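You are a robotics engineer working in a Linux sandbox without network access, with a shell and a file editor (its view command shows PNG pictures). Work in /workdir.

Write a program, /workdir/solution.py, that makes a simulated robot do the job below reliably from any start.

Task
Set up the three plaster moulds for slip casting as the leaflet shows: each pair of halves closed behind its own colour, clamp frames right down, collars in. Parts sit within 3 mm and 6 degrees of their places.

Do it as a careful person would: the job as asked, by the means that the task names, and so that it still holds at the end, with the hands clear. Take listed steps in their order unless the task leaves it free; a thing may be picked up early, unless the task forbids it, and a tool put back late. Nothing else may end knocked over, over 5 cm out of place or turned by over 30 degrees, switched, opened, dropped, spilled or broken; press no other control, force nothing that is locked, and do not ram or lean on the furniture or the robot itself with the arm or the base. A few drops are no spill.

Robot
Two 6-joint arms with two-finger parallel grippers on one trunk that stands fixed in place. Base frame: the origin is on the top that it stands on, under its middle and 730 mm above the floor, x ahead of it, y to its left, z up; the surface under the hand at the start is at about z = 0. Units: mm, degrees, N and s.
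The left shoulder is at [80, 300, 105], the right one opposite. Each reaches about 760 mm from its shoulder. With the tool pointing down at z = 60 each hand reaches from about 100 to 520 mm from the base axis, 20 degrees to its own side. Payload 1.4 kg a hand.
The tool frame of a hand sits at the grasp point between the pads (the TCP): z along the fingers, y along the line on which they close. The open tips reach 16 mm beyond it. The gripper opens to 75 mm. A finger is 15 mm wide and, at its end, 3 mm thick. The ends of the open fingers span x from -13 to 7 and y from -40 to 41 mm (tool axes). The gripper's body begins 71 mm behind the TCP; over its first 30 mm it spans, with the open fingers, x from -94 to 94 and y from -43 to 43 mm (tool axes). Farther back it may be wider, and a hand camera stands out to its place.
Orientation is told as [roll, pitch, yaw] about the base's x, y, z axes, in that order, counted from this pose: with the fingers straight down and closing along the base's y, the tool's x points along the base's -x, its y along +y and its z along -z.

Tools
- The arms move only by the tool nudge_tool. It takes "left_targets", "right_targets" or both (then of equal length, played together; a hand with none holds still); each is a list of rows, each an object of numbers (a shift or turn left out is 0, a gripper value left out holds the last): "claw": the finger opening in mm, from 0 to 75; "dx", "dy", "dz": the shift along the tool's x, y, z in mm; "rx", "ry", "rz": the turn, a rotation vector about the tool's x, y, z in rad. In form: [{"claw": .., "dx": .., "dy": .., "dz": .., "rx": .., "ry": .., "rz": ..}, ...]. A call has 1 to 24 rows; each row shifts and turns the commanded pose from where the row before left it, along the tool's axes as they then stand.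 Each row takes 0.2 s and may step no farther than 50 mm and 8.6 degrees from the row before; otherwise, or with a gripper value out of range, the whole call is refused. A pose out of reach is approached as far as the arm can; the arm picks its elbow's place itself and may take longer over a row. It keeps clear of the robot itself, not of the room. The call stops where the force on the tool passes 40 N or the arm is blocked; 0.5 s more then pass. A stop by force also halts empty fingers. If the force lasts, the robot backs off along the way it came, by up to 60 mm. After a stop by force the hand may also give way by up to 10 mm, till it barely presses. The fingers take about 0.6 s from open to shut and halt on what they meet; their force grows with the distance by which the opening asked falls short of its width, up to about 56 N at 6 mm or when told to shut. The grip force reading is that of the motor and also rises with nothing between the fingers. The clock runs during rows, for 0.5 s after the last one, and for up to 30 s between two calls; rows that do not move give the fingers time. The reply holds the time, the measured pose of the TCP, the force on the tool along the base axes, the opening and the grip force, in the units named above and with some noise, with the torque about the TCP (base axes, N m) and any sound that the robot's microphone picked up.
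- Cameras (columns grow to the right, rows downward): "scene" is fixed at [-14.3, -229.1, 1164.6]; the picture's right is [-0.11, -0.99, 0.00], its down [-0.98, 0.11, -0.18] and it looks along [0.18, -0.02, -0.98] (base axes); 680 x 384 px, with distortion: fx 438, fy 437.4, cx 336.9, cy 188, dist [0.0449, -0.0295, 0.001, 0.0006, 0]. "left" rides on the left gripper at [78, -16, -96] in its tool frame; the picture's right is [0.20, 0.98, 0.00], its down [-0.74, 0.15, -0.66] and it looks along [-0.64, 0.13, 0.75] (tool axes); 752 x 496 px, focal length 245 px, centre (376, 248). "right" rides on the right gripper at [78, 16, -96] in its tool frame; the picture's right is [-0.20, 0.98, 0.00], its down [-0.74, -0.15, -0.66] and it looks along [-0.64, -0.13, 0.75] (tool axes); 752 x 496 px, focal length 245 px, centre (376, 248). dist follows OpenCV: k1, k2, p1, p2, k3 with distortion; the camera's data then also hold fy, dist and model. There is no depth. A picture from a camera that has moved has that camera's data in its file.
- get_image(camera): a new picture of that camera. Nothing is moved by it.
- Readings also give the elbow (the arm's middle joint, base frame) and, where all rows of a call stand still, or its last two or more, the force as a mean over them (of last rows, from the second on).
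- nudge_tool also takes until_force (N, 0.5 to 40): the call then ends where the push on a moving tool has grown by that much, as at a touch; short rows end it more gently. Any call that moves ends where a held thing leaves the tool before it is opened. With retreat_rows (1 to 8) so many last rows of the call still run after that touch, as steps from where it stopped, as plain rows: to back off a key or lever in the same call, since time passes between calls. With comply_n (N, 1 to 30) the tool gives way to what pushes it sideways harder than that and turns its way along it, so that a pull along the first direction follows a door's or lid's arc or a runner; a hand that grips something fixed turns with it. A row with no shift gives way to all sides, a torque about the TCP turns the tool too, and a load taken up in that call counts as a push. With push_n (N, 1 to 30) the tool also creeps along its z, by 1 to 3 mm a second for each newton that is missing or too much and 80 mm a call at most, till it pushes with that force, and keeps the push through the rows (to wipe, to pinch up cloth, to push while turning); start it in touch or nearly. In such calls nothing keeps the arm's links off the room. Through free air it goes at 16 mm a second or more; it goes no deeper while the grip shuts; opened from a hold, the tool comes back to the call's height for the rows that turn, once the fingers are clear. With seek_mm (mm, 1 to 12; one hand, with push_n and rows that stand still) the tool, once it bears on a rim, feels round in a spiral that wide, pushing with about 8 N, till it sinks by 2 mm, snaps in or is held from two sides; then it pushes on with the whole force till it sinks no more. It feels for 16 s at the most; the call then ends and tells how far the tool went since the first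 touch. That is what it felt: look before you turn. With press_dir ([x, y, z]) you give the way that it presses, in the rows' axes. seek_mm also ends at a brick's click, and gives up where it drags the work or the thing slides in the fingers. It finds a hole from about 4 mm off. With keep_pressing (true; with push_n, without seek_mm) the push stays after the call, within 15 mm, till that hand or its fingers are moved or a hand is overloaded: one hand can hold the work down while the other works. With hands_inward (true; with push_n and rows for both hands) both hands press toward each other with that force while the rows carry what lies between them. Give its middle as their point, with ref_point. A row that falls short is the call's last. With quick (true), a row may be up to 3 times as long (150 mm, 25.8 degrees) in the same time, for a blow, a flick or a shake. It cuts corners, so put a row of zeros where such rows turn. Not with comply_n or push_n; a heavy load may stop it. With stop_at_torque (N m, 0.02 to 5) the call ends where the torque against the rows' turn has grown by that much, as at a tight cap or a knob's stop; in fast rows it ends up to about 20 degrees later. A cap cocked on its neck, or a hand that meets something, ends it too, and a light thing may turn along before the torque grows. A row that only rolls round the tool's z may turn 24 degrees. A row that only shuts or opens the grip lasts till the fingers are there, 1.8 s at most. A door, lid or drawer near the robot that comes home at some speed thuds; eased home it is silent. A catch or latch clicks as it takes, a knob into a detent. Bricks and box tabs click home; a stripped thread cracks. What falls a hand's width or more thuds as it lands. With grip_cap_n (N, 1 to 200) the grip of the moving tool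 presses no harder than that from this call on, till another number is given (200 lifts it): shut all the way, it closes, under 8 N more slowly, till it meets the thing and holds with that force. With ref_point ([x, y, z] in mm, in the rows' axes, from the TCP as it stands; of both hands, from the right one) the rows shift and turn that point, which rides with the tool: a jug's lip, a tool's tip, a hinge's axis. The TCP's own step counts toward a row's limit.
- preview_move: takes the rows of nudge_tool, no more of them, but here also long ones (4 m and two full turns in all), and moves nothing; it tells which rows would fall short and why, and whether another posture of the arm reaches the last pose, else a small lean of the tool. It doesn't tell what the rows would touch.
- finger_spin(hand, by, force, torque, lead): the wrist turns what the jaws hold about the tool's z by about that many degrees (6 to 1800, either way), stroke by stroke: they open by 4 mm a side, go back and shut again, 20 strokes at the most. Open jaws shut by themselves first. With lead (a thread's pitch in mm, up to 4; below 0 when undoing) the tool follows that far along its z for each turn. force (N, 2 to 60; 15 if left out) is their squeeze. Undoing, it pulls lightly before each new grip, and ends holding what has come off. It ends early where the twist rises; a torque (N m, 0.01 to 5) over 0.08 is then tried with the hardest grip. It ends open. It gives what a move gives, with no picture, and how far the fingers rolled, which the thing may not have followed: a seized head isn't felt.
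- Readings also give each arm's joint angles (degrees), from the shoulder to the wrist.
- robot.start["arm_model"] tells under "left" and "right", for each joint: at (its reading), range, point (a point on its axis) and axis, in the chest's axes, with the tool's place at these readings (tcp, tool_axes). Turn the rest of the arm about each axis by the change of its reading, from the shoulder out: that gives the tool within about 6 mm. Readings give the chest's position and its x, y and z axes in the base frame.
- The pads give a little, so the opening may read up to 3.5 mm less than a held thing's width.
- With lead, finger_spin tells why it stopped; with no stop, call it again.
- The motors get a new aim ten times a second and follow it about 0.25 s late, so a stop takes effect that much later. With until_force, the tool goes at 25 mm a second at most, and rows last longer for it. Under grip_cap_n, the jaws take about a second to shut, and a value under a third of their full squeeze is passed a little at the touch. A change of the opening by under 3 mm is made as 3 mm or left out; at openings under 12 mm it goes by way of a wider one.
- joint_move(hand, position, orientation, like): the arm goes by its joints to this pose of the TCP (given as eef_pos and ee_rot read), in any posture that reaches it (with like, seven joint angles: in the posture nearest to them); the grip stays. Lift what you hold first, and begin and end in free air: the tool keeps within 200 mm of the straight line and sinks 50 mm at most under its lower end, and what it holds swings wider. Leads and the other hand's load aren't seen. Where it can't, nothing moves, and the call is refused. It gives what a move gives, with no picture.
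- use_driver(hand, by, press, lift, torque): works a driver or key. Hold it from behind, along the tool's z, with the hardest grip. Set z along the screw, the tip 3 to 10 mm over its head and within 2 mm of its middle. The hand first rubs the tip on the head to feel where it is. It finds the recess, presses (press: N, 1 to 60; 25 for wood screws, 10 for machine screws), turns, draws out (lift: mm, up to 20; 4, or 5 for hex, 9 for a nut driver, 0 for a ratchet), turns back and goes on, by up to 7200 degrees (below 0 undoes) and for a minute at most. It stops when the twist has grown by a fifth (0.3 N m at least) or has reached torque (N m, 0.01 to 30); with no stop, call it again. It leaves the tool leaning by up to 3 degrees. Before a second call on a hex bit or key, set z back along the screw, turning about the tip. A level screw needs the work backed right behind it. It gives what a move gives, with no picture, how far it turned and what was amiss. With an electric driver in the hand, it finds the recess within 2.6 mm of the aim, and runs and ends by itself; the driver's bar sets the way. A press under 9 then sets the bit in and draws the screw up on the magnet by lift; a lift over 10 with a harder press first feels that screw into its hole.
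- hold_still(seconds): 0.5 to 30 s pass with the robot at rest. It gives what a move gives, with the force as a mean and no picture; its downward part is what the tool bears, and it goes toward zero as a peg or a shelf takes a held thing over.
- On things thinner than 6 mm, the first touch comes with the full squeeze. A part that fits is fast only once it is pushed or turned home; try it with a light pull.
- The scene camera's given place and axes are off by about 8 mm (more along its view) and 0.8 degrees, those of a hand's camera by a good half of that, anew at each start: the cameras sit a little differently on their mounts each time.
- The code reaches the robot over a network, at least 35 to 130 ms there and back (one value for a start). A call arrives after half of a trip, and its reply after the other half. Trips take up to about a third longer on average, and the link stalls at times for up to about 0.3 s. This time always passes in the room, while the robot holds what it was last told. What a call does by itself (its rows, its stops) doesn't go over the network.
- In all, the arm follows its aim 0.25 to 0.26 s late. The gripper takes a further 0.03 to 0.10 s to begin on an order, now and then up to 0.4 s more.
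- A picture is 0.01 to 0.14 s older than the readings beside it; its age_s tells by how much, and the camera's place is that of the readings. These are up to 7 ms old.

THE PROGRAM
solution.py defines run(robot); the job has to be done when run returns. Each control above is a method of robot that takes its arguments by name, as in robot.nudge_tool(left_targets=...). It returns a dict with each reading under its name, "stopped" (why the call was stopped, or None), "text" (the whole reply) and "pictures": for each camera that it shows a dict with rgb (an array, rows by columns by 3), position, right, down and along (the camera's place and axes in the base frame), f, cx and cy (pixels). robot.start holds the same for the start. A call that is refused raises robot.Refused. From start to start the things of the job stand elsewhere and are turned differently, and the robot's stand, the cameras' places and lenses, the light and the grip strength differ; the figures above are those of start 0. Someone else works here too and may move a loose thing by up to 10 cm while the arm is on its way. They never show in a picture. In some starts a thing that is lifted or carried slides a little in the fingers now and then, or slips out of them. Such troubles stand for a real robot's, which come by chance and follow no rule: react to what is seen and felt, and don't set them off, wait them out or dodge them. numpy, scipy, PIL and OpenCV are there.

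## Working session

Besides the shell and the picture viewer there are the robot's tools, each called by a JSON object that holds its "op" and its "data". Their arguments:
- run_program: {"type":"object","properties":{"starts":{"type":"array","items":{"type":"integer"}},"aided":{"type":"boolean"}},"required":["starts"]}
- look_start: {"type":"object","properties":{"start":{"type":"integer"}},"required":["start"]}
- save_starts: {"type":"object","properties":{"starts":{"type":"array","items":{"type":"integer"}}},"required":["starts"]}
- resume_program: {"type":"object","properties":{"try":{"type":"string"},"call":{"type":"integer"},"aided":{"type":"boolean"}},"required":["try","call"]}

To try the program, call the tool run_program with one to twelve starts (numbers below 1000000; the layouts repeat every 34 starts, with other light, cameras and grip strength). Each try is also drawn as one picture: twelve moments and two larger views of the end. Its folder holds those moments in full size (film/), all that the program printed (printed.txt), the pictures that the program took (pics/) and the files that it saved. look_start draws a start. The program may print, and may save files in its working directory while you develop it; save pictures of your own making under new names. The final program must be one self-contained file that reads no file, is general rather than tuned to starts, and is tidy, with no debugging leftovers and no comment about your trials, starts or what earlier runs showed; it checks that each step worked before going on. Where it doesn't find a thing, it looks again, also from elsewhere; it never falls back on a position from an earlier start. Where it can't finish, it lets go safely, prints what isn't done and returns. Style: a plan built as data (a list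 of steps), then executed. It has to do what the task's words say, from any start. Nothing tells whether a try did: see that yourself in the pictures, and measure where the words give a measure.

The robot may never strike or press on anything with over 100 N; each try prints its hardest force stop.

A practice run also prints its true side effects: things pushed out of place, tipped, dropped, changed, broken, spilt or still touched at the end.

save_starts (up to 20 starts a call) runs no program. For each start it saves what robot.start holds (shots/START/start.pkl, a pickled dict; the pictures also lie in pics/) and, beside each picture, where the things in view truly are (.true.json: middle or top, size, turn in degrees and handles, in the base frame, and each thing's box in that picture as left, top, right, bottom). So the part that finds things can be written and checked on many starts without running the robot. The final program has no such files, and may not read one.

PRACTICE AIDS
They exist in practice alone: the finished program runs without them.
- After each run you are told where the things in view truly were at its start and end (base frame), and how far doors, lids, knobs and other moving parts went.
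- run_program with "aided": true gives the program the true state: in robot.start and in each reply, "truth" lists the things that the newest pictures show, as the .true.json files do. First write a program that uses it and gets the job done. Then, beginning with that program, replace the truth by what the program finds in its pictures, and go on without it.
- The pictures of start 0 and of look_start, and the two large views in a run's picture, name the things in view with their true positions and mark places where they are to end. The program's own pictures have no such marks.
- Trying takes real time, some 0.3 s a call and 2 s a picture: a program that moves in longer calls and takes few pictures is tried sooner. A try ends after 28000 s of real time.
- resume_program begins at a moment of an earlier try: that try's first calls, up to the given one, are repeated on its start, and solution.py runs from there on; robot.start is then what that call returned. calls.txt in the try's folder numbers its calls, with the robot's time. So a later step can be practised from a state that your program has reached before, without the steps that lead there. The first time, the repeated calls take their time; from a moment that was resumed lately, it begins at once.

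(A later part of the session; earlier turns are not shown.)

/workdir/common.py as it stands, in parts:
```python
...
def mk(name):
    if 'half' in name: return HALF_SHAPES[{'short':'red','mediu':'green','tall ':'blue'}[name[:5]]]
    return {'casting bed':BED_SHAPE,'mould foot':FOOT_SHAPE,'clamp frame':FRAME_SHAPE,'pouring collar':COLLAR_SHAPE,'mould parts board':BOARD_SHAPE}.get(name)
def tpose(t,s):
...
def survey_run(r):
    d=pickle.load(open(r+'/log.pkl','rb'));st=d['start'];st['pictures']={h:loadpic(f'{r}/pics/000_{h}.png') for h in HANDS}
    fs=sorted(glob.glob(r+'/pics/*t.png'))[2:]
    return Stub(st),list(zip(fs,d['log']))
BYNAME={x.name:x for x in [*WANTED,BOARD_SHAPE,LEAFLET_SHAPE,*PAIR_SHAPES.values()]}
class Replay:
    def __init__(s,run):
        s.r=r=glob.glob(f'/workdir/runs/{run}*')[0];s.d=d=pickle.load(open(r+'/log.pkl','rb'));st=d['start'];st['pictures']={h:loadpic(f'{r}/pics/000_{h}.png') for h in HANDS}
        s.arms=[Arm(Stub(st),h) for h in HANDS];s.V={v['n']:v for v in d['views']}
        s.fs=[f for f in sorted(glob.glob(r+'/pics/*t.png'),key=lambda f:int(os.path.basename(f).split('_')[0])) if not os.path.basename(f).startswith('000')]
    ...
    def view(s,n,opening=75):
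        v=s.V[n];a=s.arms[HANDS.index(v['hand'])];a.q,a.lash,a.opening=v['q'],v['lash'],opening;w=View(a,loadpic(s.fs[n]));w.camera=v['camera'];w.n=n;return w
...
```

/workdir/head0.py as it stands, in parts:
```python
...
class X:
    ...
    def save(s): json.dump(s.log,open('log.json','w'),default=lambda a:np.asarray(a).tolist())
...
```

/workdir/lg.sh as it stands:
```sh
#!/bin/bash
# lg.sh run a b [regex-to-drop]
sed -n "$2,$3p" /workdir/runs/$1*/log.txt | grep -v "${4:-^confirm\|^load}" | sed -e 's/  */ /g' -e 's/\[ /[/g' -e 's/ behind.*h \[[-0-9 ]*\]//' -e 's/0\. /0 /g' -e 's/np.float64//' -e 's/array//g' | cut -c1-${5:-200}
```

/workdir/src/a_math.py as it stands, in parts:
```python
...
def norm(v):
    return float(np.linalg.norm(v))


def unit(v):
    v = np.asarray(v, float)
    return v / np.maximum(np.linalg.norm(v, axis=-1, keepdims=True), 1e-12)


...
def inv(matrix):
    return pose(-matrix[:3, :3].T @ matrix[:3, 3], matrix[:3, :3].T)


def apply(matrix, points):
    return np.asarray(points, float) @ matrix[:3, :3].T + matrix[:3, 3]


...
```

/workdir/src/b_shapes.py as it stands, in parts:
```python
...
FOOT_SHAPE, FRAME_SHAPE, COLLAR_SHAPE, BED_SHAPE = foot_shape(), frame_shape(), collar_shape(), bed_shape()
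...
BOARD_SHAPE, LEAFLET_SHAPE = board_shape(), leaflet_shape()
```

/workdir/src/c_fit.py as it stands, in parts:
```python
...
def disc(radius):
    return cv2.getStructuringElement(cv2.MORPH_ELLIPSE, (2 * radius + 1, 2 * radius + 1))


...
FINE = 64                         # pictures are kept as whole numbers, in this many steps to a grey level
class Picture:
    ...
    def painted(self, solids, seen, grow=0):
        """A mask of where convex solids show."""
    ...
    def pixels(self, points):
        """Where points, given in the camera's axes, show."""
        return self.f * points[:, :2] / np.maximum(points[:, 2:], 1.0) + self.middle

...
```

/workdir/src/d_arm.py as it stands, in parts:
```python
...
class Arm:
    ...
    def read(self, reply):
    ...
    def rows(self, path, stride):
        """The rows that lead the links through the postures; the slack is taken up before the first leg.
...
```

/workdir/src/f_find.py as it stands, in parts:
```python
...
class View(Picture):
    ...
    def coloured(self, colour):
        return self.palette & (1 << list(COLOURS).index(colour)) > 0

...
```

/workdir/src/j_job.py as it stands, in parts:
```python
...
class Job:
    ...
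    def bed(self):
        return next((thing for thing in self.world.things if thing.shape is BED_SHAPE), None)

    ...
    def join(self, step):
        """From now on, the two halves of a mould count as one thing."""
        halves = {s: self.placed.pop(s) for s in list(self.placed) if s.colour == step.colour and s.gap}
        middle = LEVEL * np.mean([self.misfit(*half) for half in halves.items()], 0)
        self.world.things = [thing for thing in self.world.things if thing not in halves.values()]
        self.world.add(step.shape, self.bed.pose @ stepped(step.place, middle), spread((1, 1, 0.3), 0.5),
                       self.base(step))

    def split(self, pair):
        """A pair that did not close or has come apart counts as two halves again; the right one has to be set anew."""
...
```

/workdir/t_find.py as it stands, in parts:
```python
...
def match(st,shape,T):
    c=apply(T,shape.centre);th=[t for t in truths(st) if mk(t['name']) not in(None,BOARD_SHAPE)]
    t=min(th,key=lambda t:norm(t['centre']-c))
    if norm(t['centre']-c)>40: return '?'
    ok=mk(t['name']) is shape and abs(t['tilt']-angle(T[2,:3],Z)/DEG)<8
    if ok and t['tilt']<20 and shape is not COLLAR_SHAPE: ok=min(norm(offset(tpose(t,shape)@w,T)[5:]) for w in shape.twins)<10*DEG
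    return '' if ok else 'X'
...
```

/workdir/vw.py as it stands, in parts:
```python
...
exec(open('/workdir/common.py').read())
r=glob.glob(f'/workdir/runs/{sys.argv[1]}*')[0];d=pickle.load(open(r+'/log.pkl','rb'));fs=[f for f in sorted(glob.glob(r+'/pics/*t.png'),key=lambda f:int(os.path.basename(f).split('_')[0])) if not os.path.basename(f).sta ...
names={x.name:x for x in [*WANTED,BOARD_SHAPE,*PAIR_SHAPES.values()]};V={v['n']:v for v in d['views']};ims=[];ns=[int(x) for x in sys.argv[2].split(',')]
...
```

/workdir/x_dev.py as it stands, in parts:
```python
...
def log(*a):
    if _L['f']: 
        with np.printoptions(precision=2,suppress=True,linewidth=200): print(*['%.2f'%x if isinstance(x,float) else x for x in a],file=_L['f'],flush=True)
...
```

```bash
cd /workdir; export OMP_NUM_THREADS=1 OPENBLAS_NUM_THREADS=1; for s in 34 35 36 38 39 47 48 52 57 62; do echo "-- $s"; awk '/== DO/{d=$0; sub(/== DO /,"",d); d=substr(d,1,32)} /^closed/{c=NR} /== SLID/{s=$0; getline; l=$2; getline; print d, s, "load",l, $1,$2, (NR-c<9?"first":"")}' runs/018_start$s/log.txt | sed 's/== SLID//; s/ of the//; s/mould//'| cut -c1-120; done
```

```text
-- 34
-- 35
closed pair red  rig  [-4.1 -0.6 6.0 0.7 -0.8 -0.2] load 0.92 look 232 first
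frame blue  right Tr  [6.9 -0.3 -7.0 0.2 -0.2 0.6] load 0.81 look 277 first
closed pair red  rig  [-5.1 0.3 6.1 -0.7 -0.5 0.0] load 0.84 look 460 first
frame blue  left Tru  [5.5 -0.1 2.9 0.2 14.0 -0.1] load 0.83 look 492 
-- 36
closed pair red  lef  [-2.8 -0.5 4.8 0.7 0.5 -0.0] load 0.85 look 215 first
closed pair blue  le  [-1.5 -1.1 4.0 0.8 1.6 -0.4] load 0.85 look 221 first
closed pair green  l  [-4.0 -0.5 3.3 0.4 0.1 -0.3] load 0.84 look 231 first
frame red  right Tru  [0.8 0.1 0.4 0.1 1.5 -0.1] load 0.79 look 280 
-- 38
right half green  ri  [-2.2 -0.0 4.0 -0.1 -3.3 0.3] load 0.71 look 144 first
-- 39
foot red  left True   [0.0 -0.2 1.1 -0.0 -1.4 -0.2] load 0.91 look 39 first
left half blue  left  [-2.4 -0.2 4.1 0.1 -3.9 -0.1] load 0.88 look 88 first
right half green  le  [-0.4 0.1 -3.0 -0.4 0.2 -0.0] load 0.85 look 162 first
closed pair blue  le  [-5.0 -0.5 4.2 0.2 -0.6 -0.6] load 0.93 look 192 first
frame blue  right Tr  [2.2 0.2 1.9 -0.1 5.4 -0.3] load 0.87 look 239 
frame red  left True  [0.9 -0.1 2.6 -0.6 -1.6 -0.3] load 0.77 look 255 first
-- 47
foot red  left True   [-1.6 -0.1 1.6 -0.5 -4.2 -0.0] load 0.83 look 30 
foot blue  left True  [-1.1 -0.3 -3.1 0.6 -0.3 -0.2] load 0.84 look 37 first
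-- 48
foot red  right True  [-1.1 -0.1 4.3 0.1 -4.3 -0.1] load 0.92 look 28 first
left half green  lef  [-1.8 0.1 -1.2 -0.4 -0.3 -0.0] load 0.73 look 73 first
right half blue  rig  [-2.8 -0.2 28.3 0.1 -1.6 0.0] load 0.86 look 164 
closed pair blue  ri  [-2.0 0.2 4.1 -0.3 1.1 0.6] load 0.83 look 195 first
closed pair green  r  [-2.4 0.0 4.1 -0.2 0.8 -0.0] load 0.84 look 201 first
closed pair green  r  [-3.8 0.0 4.9 -0.3 0.6 0.4] load 0.82 look 218 first
frame green  right T  [-0.5 -0.3 3.1 0.7 -2.2 0.2] load 0.75 look 224 first
frame blue  right Tr  [0.3 -0.2 4.4 0.6 -2.6 0.4] load 0.77 look 250 first
frame blue  right Tr  [-1.3 0.6 0.6 -1.2 -5.5 -0.7] load 0.73 look 254 
frame blue  right Tr  [-2.2 -0.3 -0.5 0.1 -10.9 0.4] load 0.80 look 256 
frame blue  right Tr  [-1.4 -0.0 -0.2 -0.1 -6.2 0.0] load 0.78 look 258 
-- 52
foot red  left True   [-0.5 -0.1 2.5 0.0 -3.3 -0.1] load 0.91 look 34 first
foot blue  left True  [-0.8 0.0 4.9 -0.1 -3.1 -0.0] load 0.91 look 44 first
-- 57
right half green  ri  [-0.1 0.2 -0.3 -0.2 1.1 0.2] load 0.69 look 160 first
right half green  ri  [-9.0 -0.2 3.7 0.2 -5.4 -0.1] load 0.94 look 161 
closed pair red  rig  [-3.0 0.1 5.7 -0.2 0.5 0.1] load 0.90 look 210 first
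closed pair blue  le  [-2.6 -0.6 5.7 0.6 0.5 -0.1] load 0.92 look 223 first
frame red  right Tru  [0.4 -0.0 4.9 0.4 -3.7 0.4] load 0.79 look 248 first
-- 62
closed pair red  lef  [-6.4 -0.6 3.4 0.5 -1.6 0.1] load 0.88 look 186 first
closed pair blue  le  [-1.1 -0.5 4.0 0.2 1.6 0.1] load 0.84 look 205 first
```

```bash
cd /workdir; export OMP_NUM_THREADS=1 OPENBLAS_NUM_THREADS=1; n=$(grep -n "== DO closed pair of the red" runs/018_start57/log.txt | head -1 | cut -d: -f1); ./lg.sh 018_start57 $n $((n+42)) "^xx" 150; python vw.py 018_start57 209,210 100 2 post
```

```text
== DO closed pair of the red mould right True 0.10 [147. -77. 56.] 0 False
travel right [([161., 35., 149.]), ([144., -87., 148.]), ([144., -87., 148.])]
 drive r 18 t989.8 F [0 3 2] w64.8 
look 206 red p:64 bed:85 board:93 blue:88 blue:94 foot:68 green:79
confirm 0.65 1.23
steer [0.7 -0.2 -37.8 -0.1 0.6 -0.1] [-0.37 0.14 8.51 -8.36 -0.51 -0.23] 
 drive r 7 t992.2 F [0 1 2] w64.8 
look 207 red p:66 bed:72 board:92 blue:87 blue:95 foot:67 green:62
confirm 0.67 1.50
aligned [-1.7 0.8 2.0 -0.4 0.1 0.5]
steer [-1.6 1.3 -25.2 -0.4 0.1 0.5] [0.65 1.1 4.8 -5.5 0.09 0.18] 
 drive r 7 t994.5 F [0 -1 1] w64.8 
look 208 red p:63 bed:68 board:84 blue:89 blue:88 frame:74
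confirm 0.63 1.28
steer [-0.7 1.3 2.1 0.2 -0.2 0.1] [0 -0.44 0 -0.13 -0.38 -0.05] 
 drive r 5 t996.4 F [1 2 1] w64.8 
look 209 red p:62 bed:70 board:83 blue:89 blue:90 frame:75
aligned [-0.5 0.6 0.2 -0.6 -0.2 0.1]
 drive r 5 t1003.1 F [1 2 1] w49.7 
closed 49.70 [-0.6 -0.0 0.2 -0.6 0.3 0.2]
== SLID [-3.0 0.1 5.7 -0.2 0.5 0.1]
load 0.90 [-3.0 0.1 5.7 -0.2 0.5 0.1]
look 210 bed:66 board:79 blue:90 blue:90 frame:75
landing 0 [1.4 -0.4 1.7 0.6 1.1 0.5]
steer [0.9 2.2 4.8 -0.3 0.4 0.4] [-0.17 0.95 -1.9 1.42 -0.25 -0.55] 
 drive r 5 t1005.2 F [-3 -2 -2] w49.7 
load 0.90 [-0.3 -0.0 0.1 0.0 -0.3 0.0]
look 211 bed:70 board:80 blue:86 blue:93 green:61 frame:75
steer [0.6 1.3 2.4 0.5 0.2 0.1] [0 -0.62 0 -0.19 -0.02 -0.1 ] 
 drive r 5 t1007.1 F [1 -1 -2] w49.7 
load 0.92 [0.0 -0.0 0.0 0.0 0.0 0.0]
look 212 bed:70 board:83 blue:91 blue:92 green:57 frame:76
steer [-0.3 -1.1 0.0 -0.0 0.7 -0.0] [0 0 0 0.18 0.06 0 ] 
 drive r 5 t1009.0 F [0 1 -1] w49.7 
load 0.92 [0.1 -0.0 0.0 0.0 0.1 0.0]
look 213 bed:72 board:85 blue:88 blue:93 green:67 frame:75
steer [-1.0 -1.6 -2.2 -0.4 0.6 0.0] [0 0.52 0 0.21 -0.06 -0.09] 
 drive r 5 t1010.9 F [-2 -1 -1] w49.7 
load 0.93 [-0.0 -0.0 0.0 0.0 -0.0 0.0]
look 214 bed:69 board:82 blue:85 blue:93 green:51 frame:79
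aligned [-0.1 -0.5 0.0 0.1 0.3 -0.2]
dip 6.20
 drive r 4 t1012.6 F [0 -2 1] w49.7 
```

View /workdir/v/a.png

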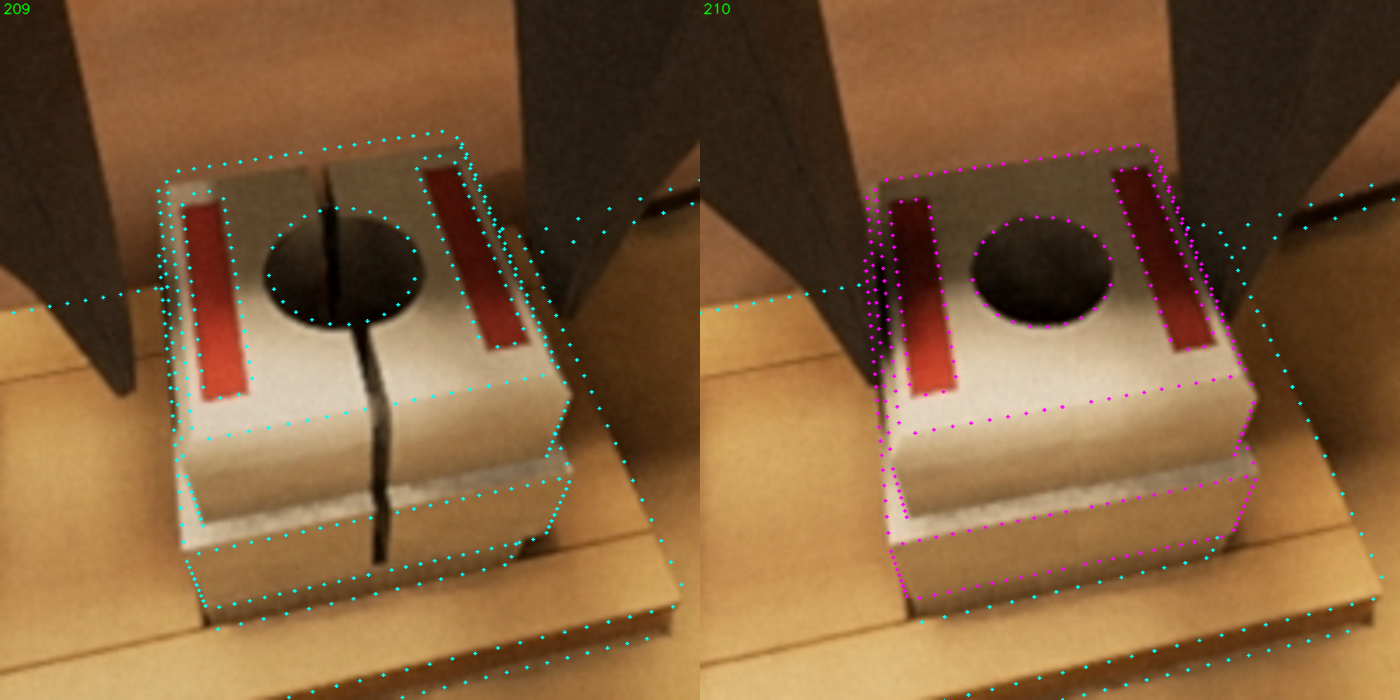

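```bash
cd /workdir; export OMP_NUM_THREADS=1 OPENBLAS_NUM_THREADS=1; cat > tr.py <<'E'
# tr.py run n1,n2..: true places of things on the bed (bed axes) as last seen up to view n
import sys,glob,pickle,numpy as np
r=glob.glob(f'/workdir/runs/{sys.argv[1]}*')[0];T=pickle.load(open(r+'/log.pkl','rb'))['truth']
for n in map(int,sys.argv[2].split(',')):
    n=min(n,max(T));bed=next(t for k in range(n,-1,-1) for t in T.get(k,[]) if t['name']=='casting bed')
    a=np.radians(bed['yaw']);R=np.array([[np.cos(a),np.sin(a),0],[-np.sin(a),np.cos(a),0],[0,0,1]])
    out=[]
    for t in T[n]:
        p=R@(np.array(t['centre'])-bed['centre'])-[0,3,0]
        if t['name']!='casting bed' and 'board' not in t['name'] and (len(sys.argv)>3 or abs(p[0])<190 and abs(p[1])<70):
            k=int(np.clip(round(p[0]/105),-1,1));per=180 if 'half' in t['name'] else 90
            out.append((k,p[2],'%s%s(%.1f %.1f z%d y%d t%d)'%('rbg'[k+1],':'+t['name'].replace('mould ','').replace(' half','').split()[-1],p[0]-105*k,p[1],t['centre'][2],(t['yaw']-bed['yaw']+per/2)%per-per/2,t.get('tilt',0))))
    print(n,'bed',bed['centre'],bed['yaw'],bed['tilt'],' '.join(o[2] for o in sorted(out)))
E
for s in 57 39 35 62; do echo "-- $s"; awk '/^look/{n=$2} /== UNDO|== SPLIT|== TROUBLE/{print n, $0}' runs/018_start$s/log.txt | cut -c1-90; done
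```

```text
-- 57
118 == TROUBLE the red half is not where it was
154 == TROUBLE there is no free way
362 == UNDO collar of the blue mould
378 == UNDO collar of the blue mould
-- 39
48 == TROUBLE the left arm was stopped: out of reach
54 == TROUBLE the foot slipped out
68 == TROUBLE the red half is not where it was
306 == UNDO frame of the green mould
-- 35
61 == TROUBLE the bed is not where it was
208 == TROUBLE the red pair is not where it was
208 == SPLIT red
208 == UNDO right half of the red mould
316 == UNDO frame of the red mould
351 == UNDO closed pair of the red mould
422 == UNDO closed pair of the red mould
422 == TROUBLE the frame of the red mould does not go in
432 == UNDO closed pair of the blue mould
-- 62
38 == TROUBLE the left arm was stopped: out of reach
63 == TROUBLE the left arm was stopped: out of reach
63 == TROUBLE there is no free way
343 == TROUBLE the collar of the green mould does not go in
370 == UNDO closed pair of the green mould
446 == UNDO closed pair of the green mould
```

```bash
cd /workdir; export OMP_NUM_THREADS=1 OPENBLAS_NUM_THREADS=1; python tr.py 018_start57 361,377,395; echo; python tr.py 018_start39 305,400; grep -B5 "== UNDO frame of the green" runs/018_start39/log.txt | cut -c1-110; echo; python tr.py 018_start35 60,207,315,350,421,431;  grep -B4 "== UNDO" runs/018_start35/log.txt | grep == | cut -c1-110
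```

```text
361 bed [162.0, 29.0, 15.0] 81.0 5 r:foot(-0.0 1.6 z27 y0 t5) r:short(-13.5 3.5 z56 y1 t5) r:short(11.7 4.5 z57 y1 t5) r:frame(-1.5 4.4 z65 y1 t5) r:collar(-0.8 6.6 z84 y2 t5) b:foot(-0.8 1.9 z28 y0 t5) b:tall(-15.5 5.7 z70 y0 t5) b:tall(10.8 5.8 z70 y0 t5) b:frame(-2.7 7.7 z91 y0 t5) b:collar(-3.9 8.5 z110 y-33 t5) g:foot(-0.2 0.4 z30 y0 t5) g:medium(-14.0 4.3 z65 y0 t5) g:medium(12.4 3.5 z66 y0 t5) g:frame(-0.0 5.5 z80 y0 t5) g:collar(-1.5 8.3 z99 y0 t5)
377 bed [162.0, 29.0, 15.0] 81.0 5 r:foot(-0.0 1.6 z27 y0 t5) r:short(-13.5 3.5 z56 y1 t5) r:short(11.7 4.5 z57 y1 t5) r:frame(-1.5 4.4 z65 y1 t5) r:collar(-0.8 6.6 z84 y2 t5) b:foot(-0.8 1.9 z28 y0 t5) b:tall(-16.5 5.5 z70 y0 t5) b:tall(10.8 5.8 z70 y0 t5) b:frame(-2.9 8.7 z91 y0 t5) b:collar(-4.8 8.4 z110 y-33 t5) g:foot(-0.2 0.4 z30 y0 t5) g:medium(-14.0 4.3 z65 y0 t5) g:medium(12.4 3.5 z66 y0 t5) g:frame(-1.0 5.4 z80 y0 t5) g:collar(-1.5 8.3 z99 y0 t5)
395 bed [162.0, 29.0, 15.0] 81.0 5 r:foot(-0.0 1.6 z27 y0 t5) r:short(-13.5 3.5 z56 y1 t5) r:short(11.7 4.5 z57 y1 t5) r:frame(-1.6 5.4 z65 y1 t5) r:collar(-0.8 6.6 z84 y2 t5) b:foot(-0.8 1.9 z28 y0 t5) b:tall(-15.5 5.7 z70 y0 t5) b:tall(11.7 5.9 z70 y0 t5) b:frame(-1.7 7.9 z91 y0 t5) b:collar(-1.0 10.0 z110 y-3 t5) g:foot(-0.2 0.4 z30 y0 t5) g:medium(-14.0 4.3 z65 y0 t5) g:medium(12.4 3.5 z66 y0 t5) g:frame(-1.0 5.4 z80 y0 t5) g:collar(-1.5 8.3 z99 y0 t5)

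305 bed [271.0, 61.0, 18.0] -81.0 0 r:foot(0.1 -0.6 z32 y0 t0) r:short(-13.2 -1.5 z61 y1 t0) r:short(12.1 -1.4 z61 y0 t0) r:frame(-0.1 -1.5 z70 y1 t0) r:collar(-0.1 -1.5 z89 y27 t0) b:foot(-0.4 1.1 z31 y1 t0) b:tall(-12.7 0.0 z73 y1 t0) b:tall(13.8 0.9 z73 y1 t0) b:frame(0.6 1.0 z94 y1 t0) b:collar(0.5 -0.0 z113 y20 t0) g:foot(0.8 0.5 z32 y0 t0) g:medium(-12.3 0.5 z67 y0 t0) g:medium(13.0 0.6 z67 y0 t0) g:frame(0.7 -0.5 z82 y0 t0) g:collar(-0.3 -0.3 z101 y4 t0)
344 bed [271.0, 61.0, 18.0] -81.0 0 r:foot(0.1 -0.6 z32 y0 t0) r:short(-13.2 -1.5 z61 y1 t0) r:short(12.1 -1.4 z61 y0 t0) r:frame(-0.1 -1.5 z70 y1 t0) r:collar(-0.1 -1.5 z89 y27 t0) b:foot(-0.5 0.1 z31 y1 t0) b:tall(-12.7 0.0 z73 y1 t0) b:tall(13.8 0.9 z73 y1 t0) b:frame(0.6 1.0 z94 y1 t0) b:collar(0.5 -0.0 z113 y20 t0) g:foot(0.8 0.5 z32 y0 t0) g:medium(-12.5 -0.4 z67 y0 t0) g:medium(12.9 -0.4 z67 y0 t0) g:frame(-0.5 -1.3 z82 y0 t0) g:collar(0.8 0.5 z101 y3 t0)
  drive r 33 t1087.4 F [-1 -1  1] w73.3 behind [ 0.2  1.   0.5 -0.4  0.6 -0.6] h [ 1  1  1 -1  1 -1] 
look 306 bed:86 colla:92 frame:78 green:80 board:89 colla:95 frame:88
== SEEN foot of the green mould [-0.7 0.8 -0.5 0.0 0.1 -0.1] []
== SEEN closed pair of the green mould [0.7 -1.4 -0.1 -0.4 0.3 -0.3] [0.75, 0.81]
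== SEEN frame of the green mould [2.4 -1.4 -1.0 0.0 -0.1 -0.3] [0.92, 0.79]
== UNDO frame of the green mould

60 bed [204.0, 26.0, 18.0] 126.0 0 b:foot(0.1 0.6 z32 y0 t0)
207 bed [205.0, 26.0, 18.0] 126.0 0 r:foot(-0.9 1.0 z32 y0 t0) r:short(-13.1 1.2 z61 y0 t0) r:short(14.9 0.6 z61 y0 t0) b:foot(0.7 1.4 z31 y0 t0) b:tall(-12.6 0.0 z73 y0 t0) b:tall(14.9 2.2 z73 y3 t0) g:foot(0.6 -0.6 z31 y0 t0) g:medium(-13.0 -0.6 z67 y0 t0) g:medium(12.8 -0.8 z67 y0 t0)
315 bed [204.0, 26.0, 18.0] 126.0 0 r:foot(-1.5 0.2 z32 y0 t0) r:short(-14.5 1.0 z61 y1 t0) r:short(11.9 1.6 z61 y1 t0) r:frame(-1.7 1.6 z70 y1 t0) r:collar(-1.1 2.4 z89 y8 t0) b:foot(0.1 0.6 z31 y0 t0) b:tall(-12.9 1.4 z73 y0 t0) b:tall(14.3 1.4 z73 y0 t0) b:frame(0.7 1.4 z94 y0 t0) g:foot(0.4 0.8 z31 y0 t0) g:medium(-13.2 0.8 z67 y1 t0) g:medium(12.3 2.0 z67 y1 t0) g:frame(0.1 2.2 z82 y1 t0)
350 bed [204.0, 26.0, 18.0] 126.0 0 r:foot(-0.9 1.0 z32 y0 t0) r:short(-14.5 1.0 z61 y1 t0) r:short(12.5 2.4 z61 y1 t0) r:frame(-0.3 1.8 z70 y1 t0) r:collar(-1.1 2.4 z89 y39 t0) b:foot(0.1 0.6 z31 y0 t0) b:tall(-12.9 1.4 z73 y0 t0) b:tall(14.3 1.4 z73 y0 t0) b:frame(0.7 1.4 z94 y0 t0) g:foot(0.4 0.8 z31 y0 t0) g:medium(-13.2 0.8 z67 y1 t0) g:medium(12.3 2.0 z67 y1 t0) g:frame(0.1 2.2 z82 y1 t0)
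421 bed [205.0, 26.0, 18.0] 126.0 0 r:foot(-0.7 -0.4 z31 y0 t0) r:short(-14.8 -1.2 z61 y2 t0) r:short(12.4 -1.2 z61 y-1 t0) r:frame(-1.1 2.4 z91 y1 t1) b:foot(0.7 1.4 z31 y0 t0) b:tall(-12.3 2.2 z73 y0 t0) b:tall(14.9 2.2 z73 y0 t0) b:frame(1.3 2.2 z94 y0 t0) g:foot(0.9 1.6 z31 y0 t0) g:medium(-12.7 1.6 z67 y1 t0) g:medium(12.9 2.8 z67 y1 t0) g:frame(0.7 3.0 z82 y1 t0)
431 bed [205.0, 26.0, 18.0] 126.0 0 r:foot(-0.7 -0.4 z32 y0 t0) r:short(-14.8 -1.2 z61 y2 t0) r:short(12.4 -1.2 z61 y-1 t0) b:foot(0.7 1.4 z31 y0 t0) b:tall(-12.3 2.2 z73 y0 t0) b:tall(14.9 2.2 z73 y0 t0) b:frame(1.3 2.2 z94 y0 t0) g:foot(0.9 1.6 z31 y0 t0) g:medium(-12.7 1.6 z67 y1 t0) g:medium(12.9 2.8 z67 y1 t0) g:frame(0.7 3.0 z82 y1 t0)
== TROUBLE the red pair is not where it was
== SPLIT red
== UNDO right half of the red mould
== SEEN foot of the red mould [-1.1 1.3 -0.6 0.5 0.1 0.2] [0.82]
== SEEN closed pair of the red mould [-1.1 1.4 0.6 0.3 -0.4 1.2] [0.77, 0.77]
== SEEN frame of the red mould [-2.5 1.2 -0.7 -0.6 -0.1 1.3] [0.76, 0.86]
== UNDO frame of the red mould
== SEEN foot of the red mould [-1.2 1.3 -0.5 0.5 0.1 0.2] [0.69]
== SEEN closed pair of the red mould [-0.4 3.7 1.6 1.8 -0.5 1.1] [0.8, 0.63]
== UNDO closed pair of the red mould
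== UNDO closed pair of the red mould
== SEEN foot of the blue mould [0.3 1.0 -0.8 0.5 -0.3 -0.3] [0.42]
== SEEN closed pair of the blue mould [0.1 3.0 1.8 0.9 -0.1 0.0] [0.8, 0.79]
== UNDO closed pair of the blue mould
```

```bash
cd /workdir; export OMP_NUM_THREADS=1 OPENBLAS_NUM_THREADS=1; cat > t_gap.py <<'E'
# t_gap.py run..: after each RESULT, the true middle and gap of that mould's halves, and frame/collar offsets (bed axes)
import sys,glob,pickle,re,numpy as np
for run in sys.argv[1:]:
  for r in sorted(glob.glob(f'/workdir/runs/{run}*')):
    T=pickle.load(open(r+'/log.pkl','rb'))['truth'];n=0;rows={}
    for l in open(r+'/log.txt'):
        if l.startswith('look'): n=int(l.split()[1])
        m=re.match(r'== RESULT (right half|closed pair|frame|collar) of the (\w+) mould \[(\S+) (\S+)',l)
        if not m: continue
        bed=next(t for k in range(n,-1,-1) for t in T.get(k,[]) if t['name']=='casting bed')
        if bed['tilt']>1: continue
        a=np.radians(bed['yaw']);R=np.array([[np.cos(a),np.sin(a)],[-np.sin(a),np.cos(a)]]);k=['red','blue','green'].index(m[2])-1
        P=[(t['name'],R@(np.array(t['centre'])-bed['centre'])[:2]-[105*k,3]) for t in T[n]];P=[(a,p) for a,p in P if abs(p).max()<30]
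        H=[p for a,p in P if 'half' in a];own=[p for a,p in P if m[1] in a]
        if len(H)==2: rows.setdefault(m[2],[]).append('%s g%.1f m(%.1f %.1f)%s'%(m[1][:2],abs(H[0][0]-H[1][0])-25,*np.mean(H,0),' o(%.1f %.1f)'%tuple(own[0]) if own else ' e(%s %s)'%(m[3],m[4]) if 'pair' in m[1] else ''))
    for c,v in rows.items(): print(r[-2:],c[0],' | '.join(v))
E
python t_gap.py 018
```

```text
35 r ri g3.6 m(0.6 0.5) | ri g2.8 m(-2.0 1.2) | cl g-0.0 m(-1.2 0.6) e(-0.1 1.3) | fr g0.6 m(-0.3 1.8) o(-1.1 2.4) | co g1.4 m(-1.3 1.3) o(-1.1 2.4) | fr g2.0 m(-1.0 1.7) o(-0.3 1.8) | co g2.0 m(-1.0 1.7) o(-1.1 2.4) | cl g-0.0 m(-1.8 -0.2) e(-0.6 1.0) | cl g-0.0 m(-1.2 0.6) e(-1.0 1.1) | fr g-0.0 m(0.2 0.8) o(0.7 -0.2)
35 b ri g2.0 m(0.8 0.7) | cl g-0.6 m(0.1 0.6) e(0.1 1.5) | fr g2.2 m(0.7 1.4) o(1.3 2.2) | cl g-0.0 m(-0.1 0.2) e(0.1 1.0) | fr g0.8 m(0.8 0.7) o(0.7 1.4)
35 g ri g0.8 m(-0.1 -0.7) | cl g-0.6 m(0.6 -0.6) e(0.4 0.0) | fr g0.6 m(-0.5 1.4) o(0.1 2.2)
36 r ri g3.2 m(-0.4 -1.5) | cl g0.2 m(-0.9 -1.4) e(-1.1 0.2) | fr g0.2 m(-0.8 -0.4) o(-1.3 0.1) | co g0.2 m(-0.9 -1.4) o(-1.5 -1.9)
36 g ri g2.3 m(0.3 -1.0) | cl g-0.7 m(-0.2 -0.9) e(-0.8 0.0) | fr g1.3 m(-0.2 -0.9) o(-0.2 -0.9) | co g1.3 m(-0.2 -0.9) o(-0.1 0.1)
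36 b ri g2.3 m(-0.1 1.0) | cl g0.3 m(-0.2 0.0) e(-0.5 1.8) | fr g0.3 m(-0.3 -1.0) o(-0.9 -1.9) | co g1.2 m(0.3 -0.5) o(1.2 -1.1)
38 b ri g2.3 m(-0.1 0.0)
38 g ri g2.3 m(-0.3 0.3)
39 r ri g2.3 m(1.6 -0.8) | cl g-0.7 m(0.2 0.4) e(0.3 -0.1) | fr g0.3 m(-0.6 -1.5) o(-0.1 -1.5) | co g0.3 m(-0.6 -1.5) o(-0.1 -1.5)
39 b ri g2.4 m(-0.1 -0.5) | cl g0.5 m(0.1 0.5) e(-0.6 -0.9) | fr g1.5 m(0.5 0.5) o(0.6 1.0) | co g1.5 m(0.5 0.5) o(0.5 -0.0)
39 g ri g4.4 m(-2.5 1.5) | cl g0.3 m(1.7 2.4) e(0.7 0.4) | fr g0.3 m(1.3 0.4) o(1.7 -0.7) | co g0.3 m(0.4 0.6) o(-0.3 -0.3) | fr g0.3 m(0.2 -0.4) o(-0.5 -1.3) | co g0.3 m(0.2 -0.4) o(0.8 0.5)
48 r ri g2.1 m(-2.1 -1.2)
62 r ri g2.4 m(-0.3 0.1) | cl g0.5 m(0.7 0.2) e(0.9 -1.2) | fr g0.3 m(0.5 1.7) o(-0.2 2.6) | co g1.3 m(-0.0 1.6) o(0.8 2.8)
62 b ri g2.3 m(0.0 0.0) | cl g0.5 m(0.1 -0.5) e(0.3 -2.0) | fr g0.3 m(0.0 0.0) o(-0.5 -0.0) | co g0.3 m(0.0 0.0) o(0.5 0.1)
62 g ri g3.4 m(-1.2 -0.2) | cl g0.3 m(0.4 -0.5) e(0.5 -1.2) | fr g0.3 m(0.1 1.5) o(0.6 1.6) | co g1.1 m(0.7 1.1) o(0.7 0.6) | cl g0.3 m(0.0 0.7) e(0.6 -0.6) | fr g0.3 m(0.2 -0.3) o(-0.3 -0.4) | co g1.3 m(-0.3 -0.4) o(-2.2 -1.7) | cl g-0.7 m(0.5 0.7) e(0.3 -0.4)
```

```bash
cd /workdir; export OMP_NUM_THREADS=1 OPENBLAS_NUM_THREADS=1; awk '/^look/{n=$2} /==/{print n, $0}' runs/018_start47/log.txt | grep -v RESULT | cut -c1-110 | head -32; n=$(grep -n "red half is not where" runs/018_start47/log.txt | sed -n 2p | cut -d: -f1); ./lg.sh 018_start47 $((n-12)) $n "^xx" 150
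```

```text
 == SCENE missing ['red half']
 == DO foot of the red mould left True 0.00 [242. 537.  20.] 0 False
29 == SLID [-1.6 -0.1 1.6 -0.5 -4.2 -0.0]
31 == DO foot of the blue mould left True 0.10 [227. -47.  21.] 0 False
36 == SLID [-1.1 -0.3 -3.1 0.6 -0.3 -0.2]
41 == DO foot of the green mould left True 5.20 [182. 355.  18.] 20 False
45 == TROUBLE the foot slipped out
45 == LOST foot [177. 322.  96.]
48 == SCENE missing ['red half']
48 == DO foot of the green mould left True 8.50 [174. 354.  16.] 10 False
49 == TROUBLE the left arm was stopped: out of reach
49 == DO foot of the green mould left True 11.00 [175. 353.  17.] 10 False
50 == TROUBLE the left arm was stopped: out of reach
50 == DO foot of the green mould left True 11.10 [176. 352.  17.] 30 False
54 == TROUBLE the foot slipped out
54 == LOST foot [182. 347. 127.]
56 == SCENE missing ['red half']
56 == DO foot of the green mould left True 4.00 [219. 349.  21.] 0 False
100 == SCENE missing []
100 == DO left half of the red mould left True 0.30 [281. 389.  32.] 10 False
103 == TROUBLE the red half is not where it was
103 == LOST red half [280. 390.  32.]
105 == SCENE missing []
105 == DO left half of the red mould left True 0.30 [280. 390.  32.] 10 False
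108 == TROUBLE the red half is not where it was
108 == LOST red half [280. 389.  32.]
110 == SCENE missing []
110 == DO left half of the red mould left True 0.30 [280. 390.  32.] 10 False
113 == TROUBLE the red half is not where it was
113 == LOST red half [280. 389.  32.]
115 == SCENE missing []
115 == DO left half of the red mould left True 0.30 [280. 390.  32.] 10 False
 drive l 16 t1007.0 F [0 0 2] w71.0 
look 106 red:90 board:78 green:88 blue:86 colla:78 colla:80 colla:77
confirm 0.90 0.64
steer [-0.9 1.8 -35.5 -0.0 -0.6 -0.7] [0.64 0.23 7.92 -8.65 0.45 1.24] 
 drive l 6 t1009.0 F [0 -1 1] w71.0 
look 107 red:88 board:85 green:88 blue:93 colla:81 colla:84 colla:80
confirm 0.88 0.40
aligned [0.7 -0.6 -0.2 0.2 -0.3 0.2]
steer [0.7 -0.7 -45.8 0.2 -0.3 0.2] [-0.16 2.56 8.48 -11.39 -0.13 -0.3 ] 
 drive l 7 t1011.1 F [1 1 1] w71.0 
look 108 red:88 board:98 green:85 colla:81 colla:81
confirm 0.89 -0.57
== TROUBLE the red half is not where it was
```

```bash
cd /workdir; export OMP_NUM_THREADS=1 OPENBLAS_NUM_THREADS=1; python vw.py 018_start47 107,108 110 2 raw; python - <<'E'
exec(open('common.py').read())
R=Replay('018_start47');ims=[]
for n in (107,108):
    v=R.view(n,71);c=v.pixels(apply(inv(v.mount),[[0,0,22]]))[0];x0,y0=(c-110).astype(int)
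    im=np.zeros((496,752,3),np.uint8)
    for k,col in dict(white=(255,255,255),red=(255,0,0),green=(0,255,0),blue=(0,0,255),orange=(255,128,0),brown=(100,60,20)).items(): im[v.coloured(k)]=col
    im[~v.free]//=3
    ims.append(cv2.resize(im[y0:y0+220,x0:x0+220][::-1,::-1],(700,700),interpolation=0))
a=np.array(Image.open('v/a.png'))[:,:,:3];Image.fromarray(np.vstack([a,np.hstack(ims)])).resize((1000,1000)).save('v/a.png')
E
```

```text
(no output)
```

View /workdir/v/a.png

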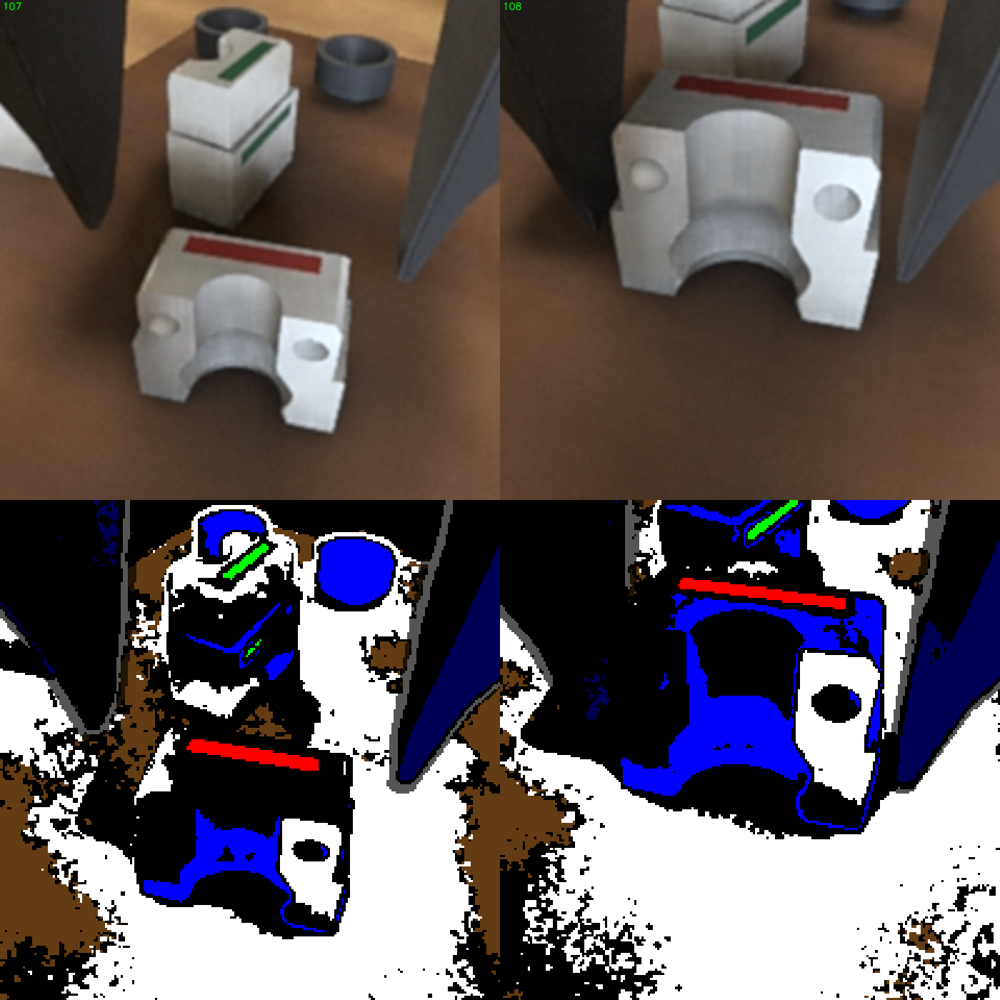

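```bash
cd /workdir; export OMP_NUM_THREADS=1 OPENBLAS_NUM_THREADS=1; ls runs | tr '\n' ' '; cat > t_cast.py <<'E'
# colour samples per picture, by true class -> cast.pkl
exec(open('common.py').read())
out=[];rng=np.random.default_rng(0)
for r in sorted(glob.glob('runs/01[78]_*')+glob.glob('runs/01[2-6]_*')):
    try: R=Replay(os.path.basename(r))
    except Exception as e: print(r,'skip');continue
    ns=[n for n in R.V if n<len(R.fs)];ns=ns[:22:3]+list(rng.permutation(ns[22:])[:22])
    for n in ns:
        v=R.view(n);V=R.V[n];items=[(BYNAME[f[0]],f[1],f[2]) for f in V['fits'] if f[0] in BYNAME]+[(BYNAME[a],T,1) for a,T in V['load']]
        im=v.smooth.astype(np.float32)/FINE;S={}
        masks=[v.painted(s.corners,T) for s,T,_ in items];small=np.zeros_like(v.free)
        for (s,T,_),m in zip(items,masks):
            if s is not BOARD_SHAPE: small|=m
        small=cv2.dilate(small.astype(np.uint8),disc(3))>0
        for i,((s,T,sup),m) in enumerate(zip(items,masks)):
            if sup<0.6: continue
            m=m&v.free
            if s is BOARD_SHAPE: m&=~small
            else:
                for j,(s2,T2,_) in enumerate(items):
                    if j!=i and s2 is not BOARD_SHAPE and (s is BED_SHAPE or s2 is not BED_SHAPE and norm(apply(T2,s2.centre))<norm(apply(T,s.centre))+15): m&=~masks[j]
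            for c,corners,face in s.patches:
                if (T[:3,:3]@face)@unit(apply(T,corners[0]))<-0.15:
                    k=cv2.erode((v.painted([corners],T)&m).astype(np.uint8),disc(1))>0;S.setdefault(c,[]).append(im[k]);m&=~v.painted([corners],T,2)
            m=cv2.erode(m.astype(np.uint8),disc(1 if s is FRAME_SHAPE else 2))>0;S.setdefault(s.colour,[]).append(im[m])
        S['all']=[im[v.free]];S['finger']=[im[cv2.erode((~v.free).astype(np.uint8),disc(8))>0]]
        S={c:np.vstack(x) for c,x in S.items()};S={c:x[rng.permutation(len(x))[:300]].astype(np.float16) for c,x in S.items() if len(x)>10}
        out.append((os.path.basename(r),V['hand'],n,S))
pickle.dump(out,open('cast.pkl','wb'));print(len(out))
E
time python t_cast.py
```

```text
002_start1 004_start0 005_start0 006_start32 007_start7 008_start11 008_start23 008_start6 008_start9 009_start102 009_start104 009_start105 009_start108 009_start110 009_start112 009_start116 009_start119 009_start121 009_start123 009_start129 009_start132 010_start109 010_start125 011_start102 011_start110 012_start102 012_start110 013_start110 014_start110 015_start102 015_start108 015_start110 016_start102 016_start105 016_start110 016_start112 016_start119 016_start121 017_start102 017_start105 017_start108 017_start110 017_start112 017_start115 017_start116 017_start117 017_start121 017_start130 018_start34 018_start35 018_start36 018_start38 018_start39 018_start47 018_start48 018_start52 018_start57 018_start62 019_start34 019_start38 019_start52 runs/016_start110 skip
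930
real	1m7.346s
user	1m3.903s
sys	0m2.072s
```

```bash
cd /workdir; export OMP_NUM_THREADS=1 OPENBLAS_NUM_THREADS=1; cat > t_cast2.py <<'E'
import pickle,numpy as np,cv2
D=pickle.load(open('cast.pkl','rb'))
def ab(x):
    l=np.log(x.astype(float)+6);return l[:,1]-l[:,0],l[:,2]-l[:,1],x.max(1).astype(float)
G={}
for r,h,n,S in D: G.setdefault((r.split('start')[1],h[0]),[]).append(S)
for k,L in G.items():
    s='%4s%s'%k
    for c,lo,hi in (('brown',60,200),('white',60,130),('white',180,245),('dark',30,130),('finger',20,130)):
        M=[]
        for S in L:
            if c in S:
                a,b,li=ab(S[c]);m=(li>lo)&(li<hi)
                if m.sum()>15: M.append((np.median(a[m]),np.median(b[m])))
        if M: M=np.array(M)*100;s+=' | %s %3d %3d ±%d,%d'%(c[:2],*np.median(M,0),*M.std(0))
        else: s+=' | -'
    print(s)
E
python t_cast2.py
```

```text
 102l | br -29 -32 ±0,0 | wh -14 -28 ±2,2 | wh  -3 -10 ±4,7 | da  -3  -6 ±1,2 | fi -10 -18 ±1,2
 102r | br -37 -42 ±0,1 | wh -24 -34 ±4,4 | wh -10 -18 ±2,5 | da -11 -15 ±1,1 | fi -17 -25 ±3,4
 110l | br -36 -41 ±0,0 | wh -20 -31 ±2,3 | wh  -8 -15 ±1,3 | da  -9 -12 ±2,3 | fi -18 -26 ±1,3
 110r | br -35 -39 ±0,1 | wh -24 -37 ±4,2 | wh -12 -25 ±4,6 | da  -7 -12 ±3,2 | fi -20 -29 ±3,4
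 108l | br -38 -41 ±0,1 | wh -22 -34 ±4,4 | wh  -9 -18 ±4,5 | da -13 -14 ±3,5 | fi -19 -23 ±3,4
 108r | br -42 -46 ±0,0 | wh -28 -39 ±4,5 | wh -14 -23 ±2,4 | da -18 -19 ±2,0 | fi -27 -33 ±4,5
 105l | br -34 -40 ±0,0 | wh -21 -37 ±2,3 | wh  -9 -20 ±4,7 | da  -8 -14 ±4,5 | fi -20 -32 ±2,4
 105r | br -35 -40 ±0,1 | wh -26 -41 ±2,2 | wh -14 -26 ±6,10 | - | fi -25 -35 ±4,6
 112l | br -34 -38 ±0,0 | wh -19 -32 ±3,5 | wh  -7 -18 ±3,3 | da  -8 -11 ±2,4 | fi -16 -25 ±2,5
 112r | br -37 -39 ±0,1 | wh -22 -33 ±7,5 | wh -10 -16 ±2,4 | da -11 -10 ±0,1 | fi -18 -18 ±3,4
 119l | br -28 -36 ±0,0 | wh -11 -27 ±2,2 | wh   1 -10 ±3,5 | da   0  -7 ±2,3 | fi  -8 -20 ±2,3
 119r | br -36 -38 ±0,1 | wh -21 -34 ±3,3 | wh  -6 -11 ±9,13 | - | fi -17 -23 ±5,7
 121l | br -31 -32 ±0,1 | wh -15 -26 ±2,3 | wh  -5 -11 ±3,7 | da  -6  -7 ±2,3 | fi -14 -20 ±1,2
 121r | br -31 -38 ±0,1 | wh -21 -37 ±2,4 | wh  -9 -22 ±3,7 | - | fi -15 -28 ±2,4
 115l | br -35 -38 ±0,0 | wh -16 -24 ±4,7 | wh  -7 -16 ±2,3 | da  -8  -9 ±0,1 | fi -11 -14 ±2,4
 115r | br -38 -40 ±0,0 | wh -24 -32 ±6,10 | wh -11 -17 ±3,5 | - | fi -19 -22 ±3,5
 116l | br -34 -39 ±0,0 | wh -14 -29 ±2,3 | wh  -6 -16 ±3,5 | da  -7 -15 ±0,0 | fi -10 -16 ±2,5
 116r | br -36 -41 ±0,0 | wh -19 -33 ±3,3 | wh  -9 -17 ±3,6 | da  -9 -12 ±0,0 | fi -16 -22 ±3,5
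 117l | br -41 -45 ±0,0 | wh -26 -35 ±4,4 | wh -10 -16 ±3,4 | da -15 -18 ±1,2 | fi -20 -27 ±2,2
 117r | br -40 -43 ±0,0 | wh -33 -44 ±1,1 | wh -14 -23 ±2,4 | - | fi -21 -28 ±2,3
 130l | br -40 -43 ±0,0 | wh -21 -32 ±2,4 | wh -11 -22 ±2,4 | da -13 -16 ±2,4 | fi -19 -27 ±1,3
 130r | br -38 -41 ±0,0 | wh -28 -38 ±3,5 | wh -11 -20 ±3,6 | da -13 -16 ±0,0 | fi -21 -28 ±2,3
  34l | br -29 -31 ±0,1 | wh -18 -29 ±2,1 | wh  -7 -17 ±1,5 | da  -7 -10 ±2,2 | fi -13 -24 ±2,3
  34r | br -27 -29 ±1,1 | wh -14 -26 ±3,4 | wh  -3 -10 ±2,5 | da  -2  -5 ±2,3 | fi -11 -17 ±2,3
  35l | br -39 -38 ±0,0 | wh -22 -30 ±3,4 | wh -15 -20 ±2,2 | da -11 -10 ±0,0 | fi -19 -23 ±2,4
  35r | br -33 -34 ±0,0 | wh -13 -22 ±5,6 | wh  -3  -7 ±1,3 | da  -4  -5 ±0,1 | fi  -7  -7 ±2,3
  36l | br -41 -41 ±0,0 | wh -23 -32 ±2,3 | wh -10 -14 ±3,4 | da -12 -12 ±1,1 | fi -18 -22 ±2,4
  36r | br -37 -37 ±0,1 | wh -21 -31 ±3,0 | wh -10 -17 ±1,2 | da -10  -7 ±0,0 | fi -16 -17 ±3,6
  38l | br -34 -36 ±0,0 | wh -12 -21 ±4,5 | wh  -3  -9 ±1,2 | da  -4  -7 ±1,1 | fi  -8 -12 ±2,4
  38r | br -36 -38 ±0,0 | wh -18 -27 ±3,4 | wh  -4  -8 ±1,3 | - | fi -15 -16 ±2,4
  39l | br -34 -39 ±0,0 | wh -15 -28 ±3,4 | wh  -7 -16 ±1,2 | da  -7 -11 ±1,1 | fi -14 -24 ±2,4
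  39r | br -30 -35 ±0,0 | wh -14 -21 ±4,8 | wh  -7 -18 ±4,4 | da  -1  -5 ±0,0 | fi  -8 -13 ±2,3
  47l | br -30 -28 ±0,1 | wh  -6  -9 ±3,4 | wh   0  -3 ±1,3 | da   0   2 ±1,2 | fi  -2   0 ±2,4
  47r | br -32 -35 ±0,0 | wh -16 -25 ±4,5 | wh  -8 -16 ±2,4 | - | fi  -9 -12 ±3,5
  48l | br -38 -39 ±0,0 | wh -24 -32 ±7,13 | wh -11 -19 ±1,1 | da -12 -11 ±0,0 | fi -19 -24 ±1,2
  48r | br -39 -42 ±0,0 | wh -22 -33 ±3,4 | wh  -5  -9 ±1,3 | da -12 -13 ±2,1 | fi -20 -25 ±3,5
  52l | br -41 -44 ±0,0 | wh -30 -41 ±3,4 | wh -22 -31 ±2,2 | da -12 -16 ±0,0 | fi -22 -29 ±2,3
  52r | br -35 -40 ±0,0 | wh -23 -41 ±1,0 | wh  -1 -10 ±2,4 | - | fi -19 -29 ±2,4
  57l | br -30 -37 ±0,0 | wh -16 -31 ±4,5 | wh   0 -12 ±7,12 | da  -4 -11 ±3,5 | fi -11 -25 ±1,2
  57r | br -41 -49 ±0,0 | wh -28 -46 ±5,7 | wh  -8 -14 ±3,5 | da -21 -30 ±1,4 | fi -30 -43 ±3,6
  62l | br -35 -39 ±0,0 | wh -18 -33 ±3,4 | wh  -7 -14 ±3,4 | da  -6 -11 ±1,3 | fi -13 -23 ±1,2
  62r | br -35 -40 ±0,0 | wh -22 -34 ±4,6 | wh  -5 -11 ±2,3 | da  -8 -12 ±0,0 | fi -15 -24 ±5,6
```

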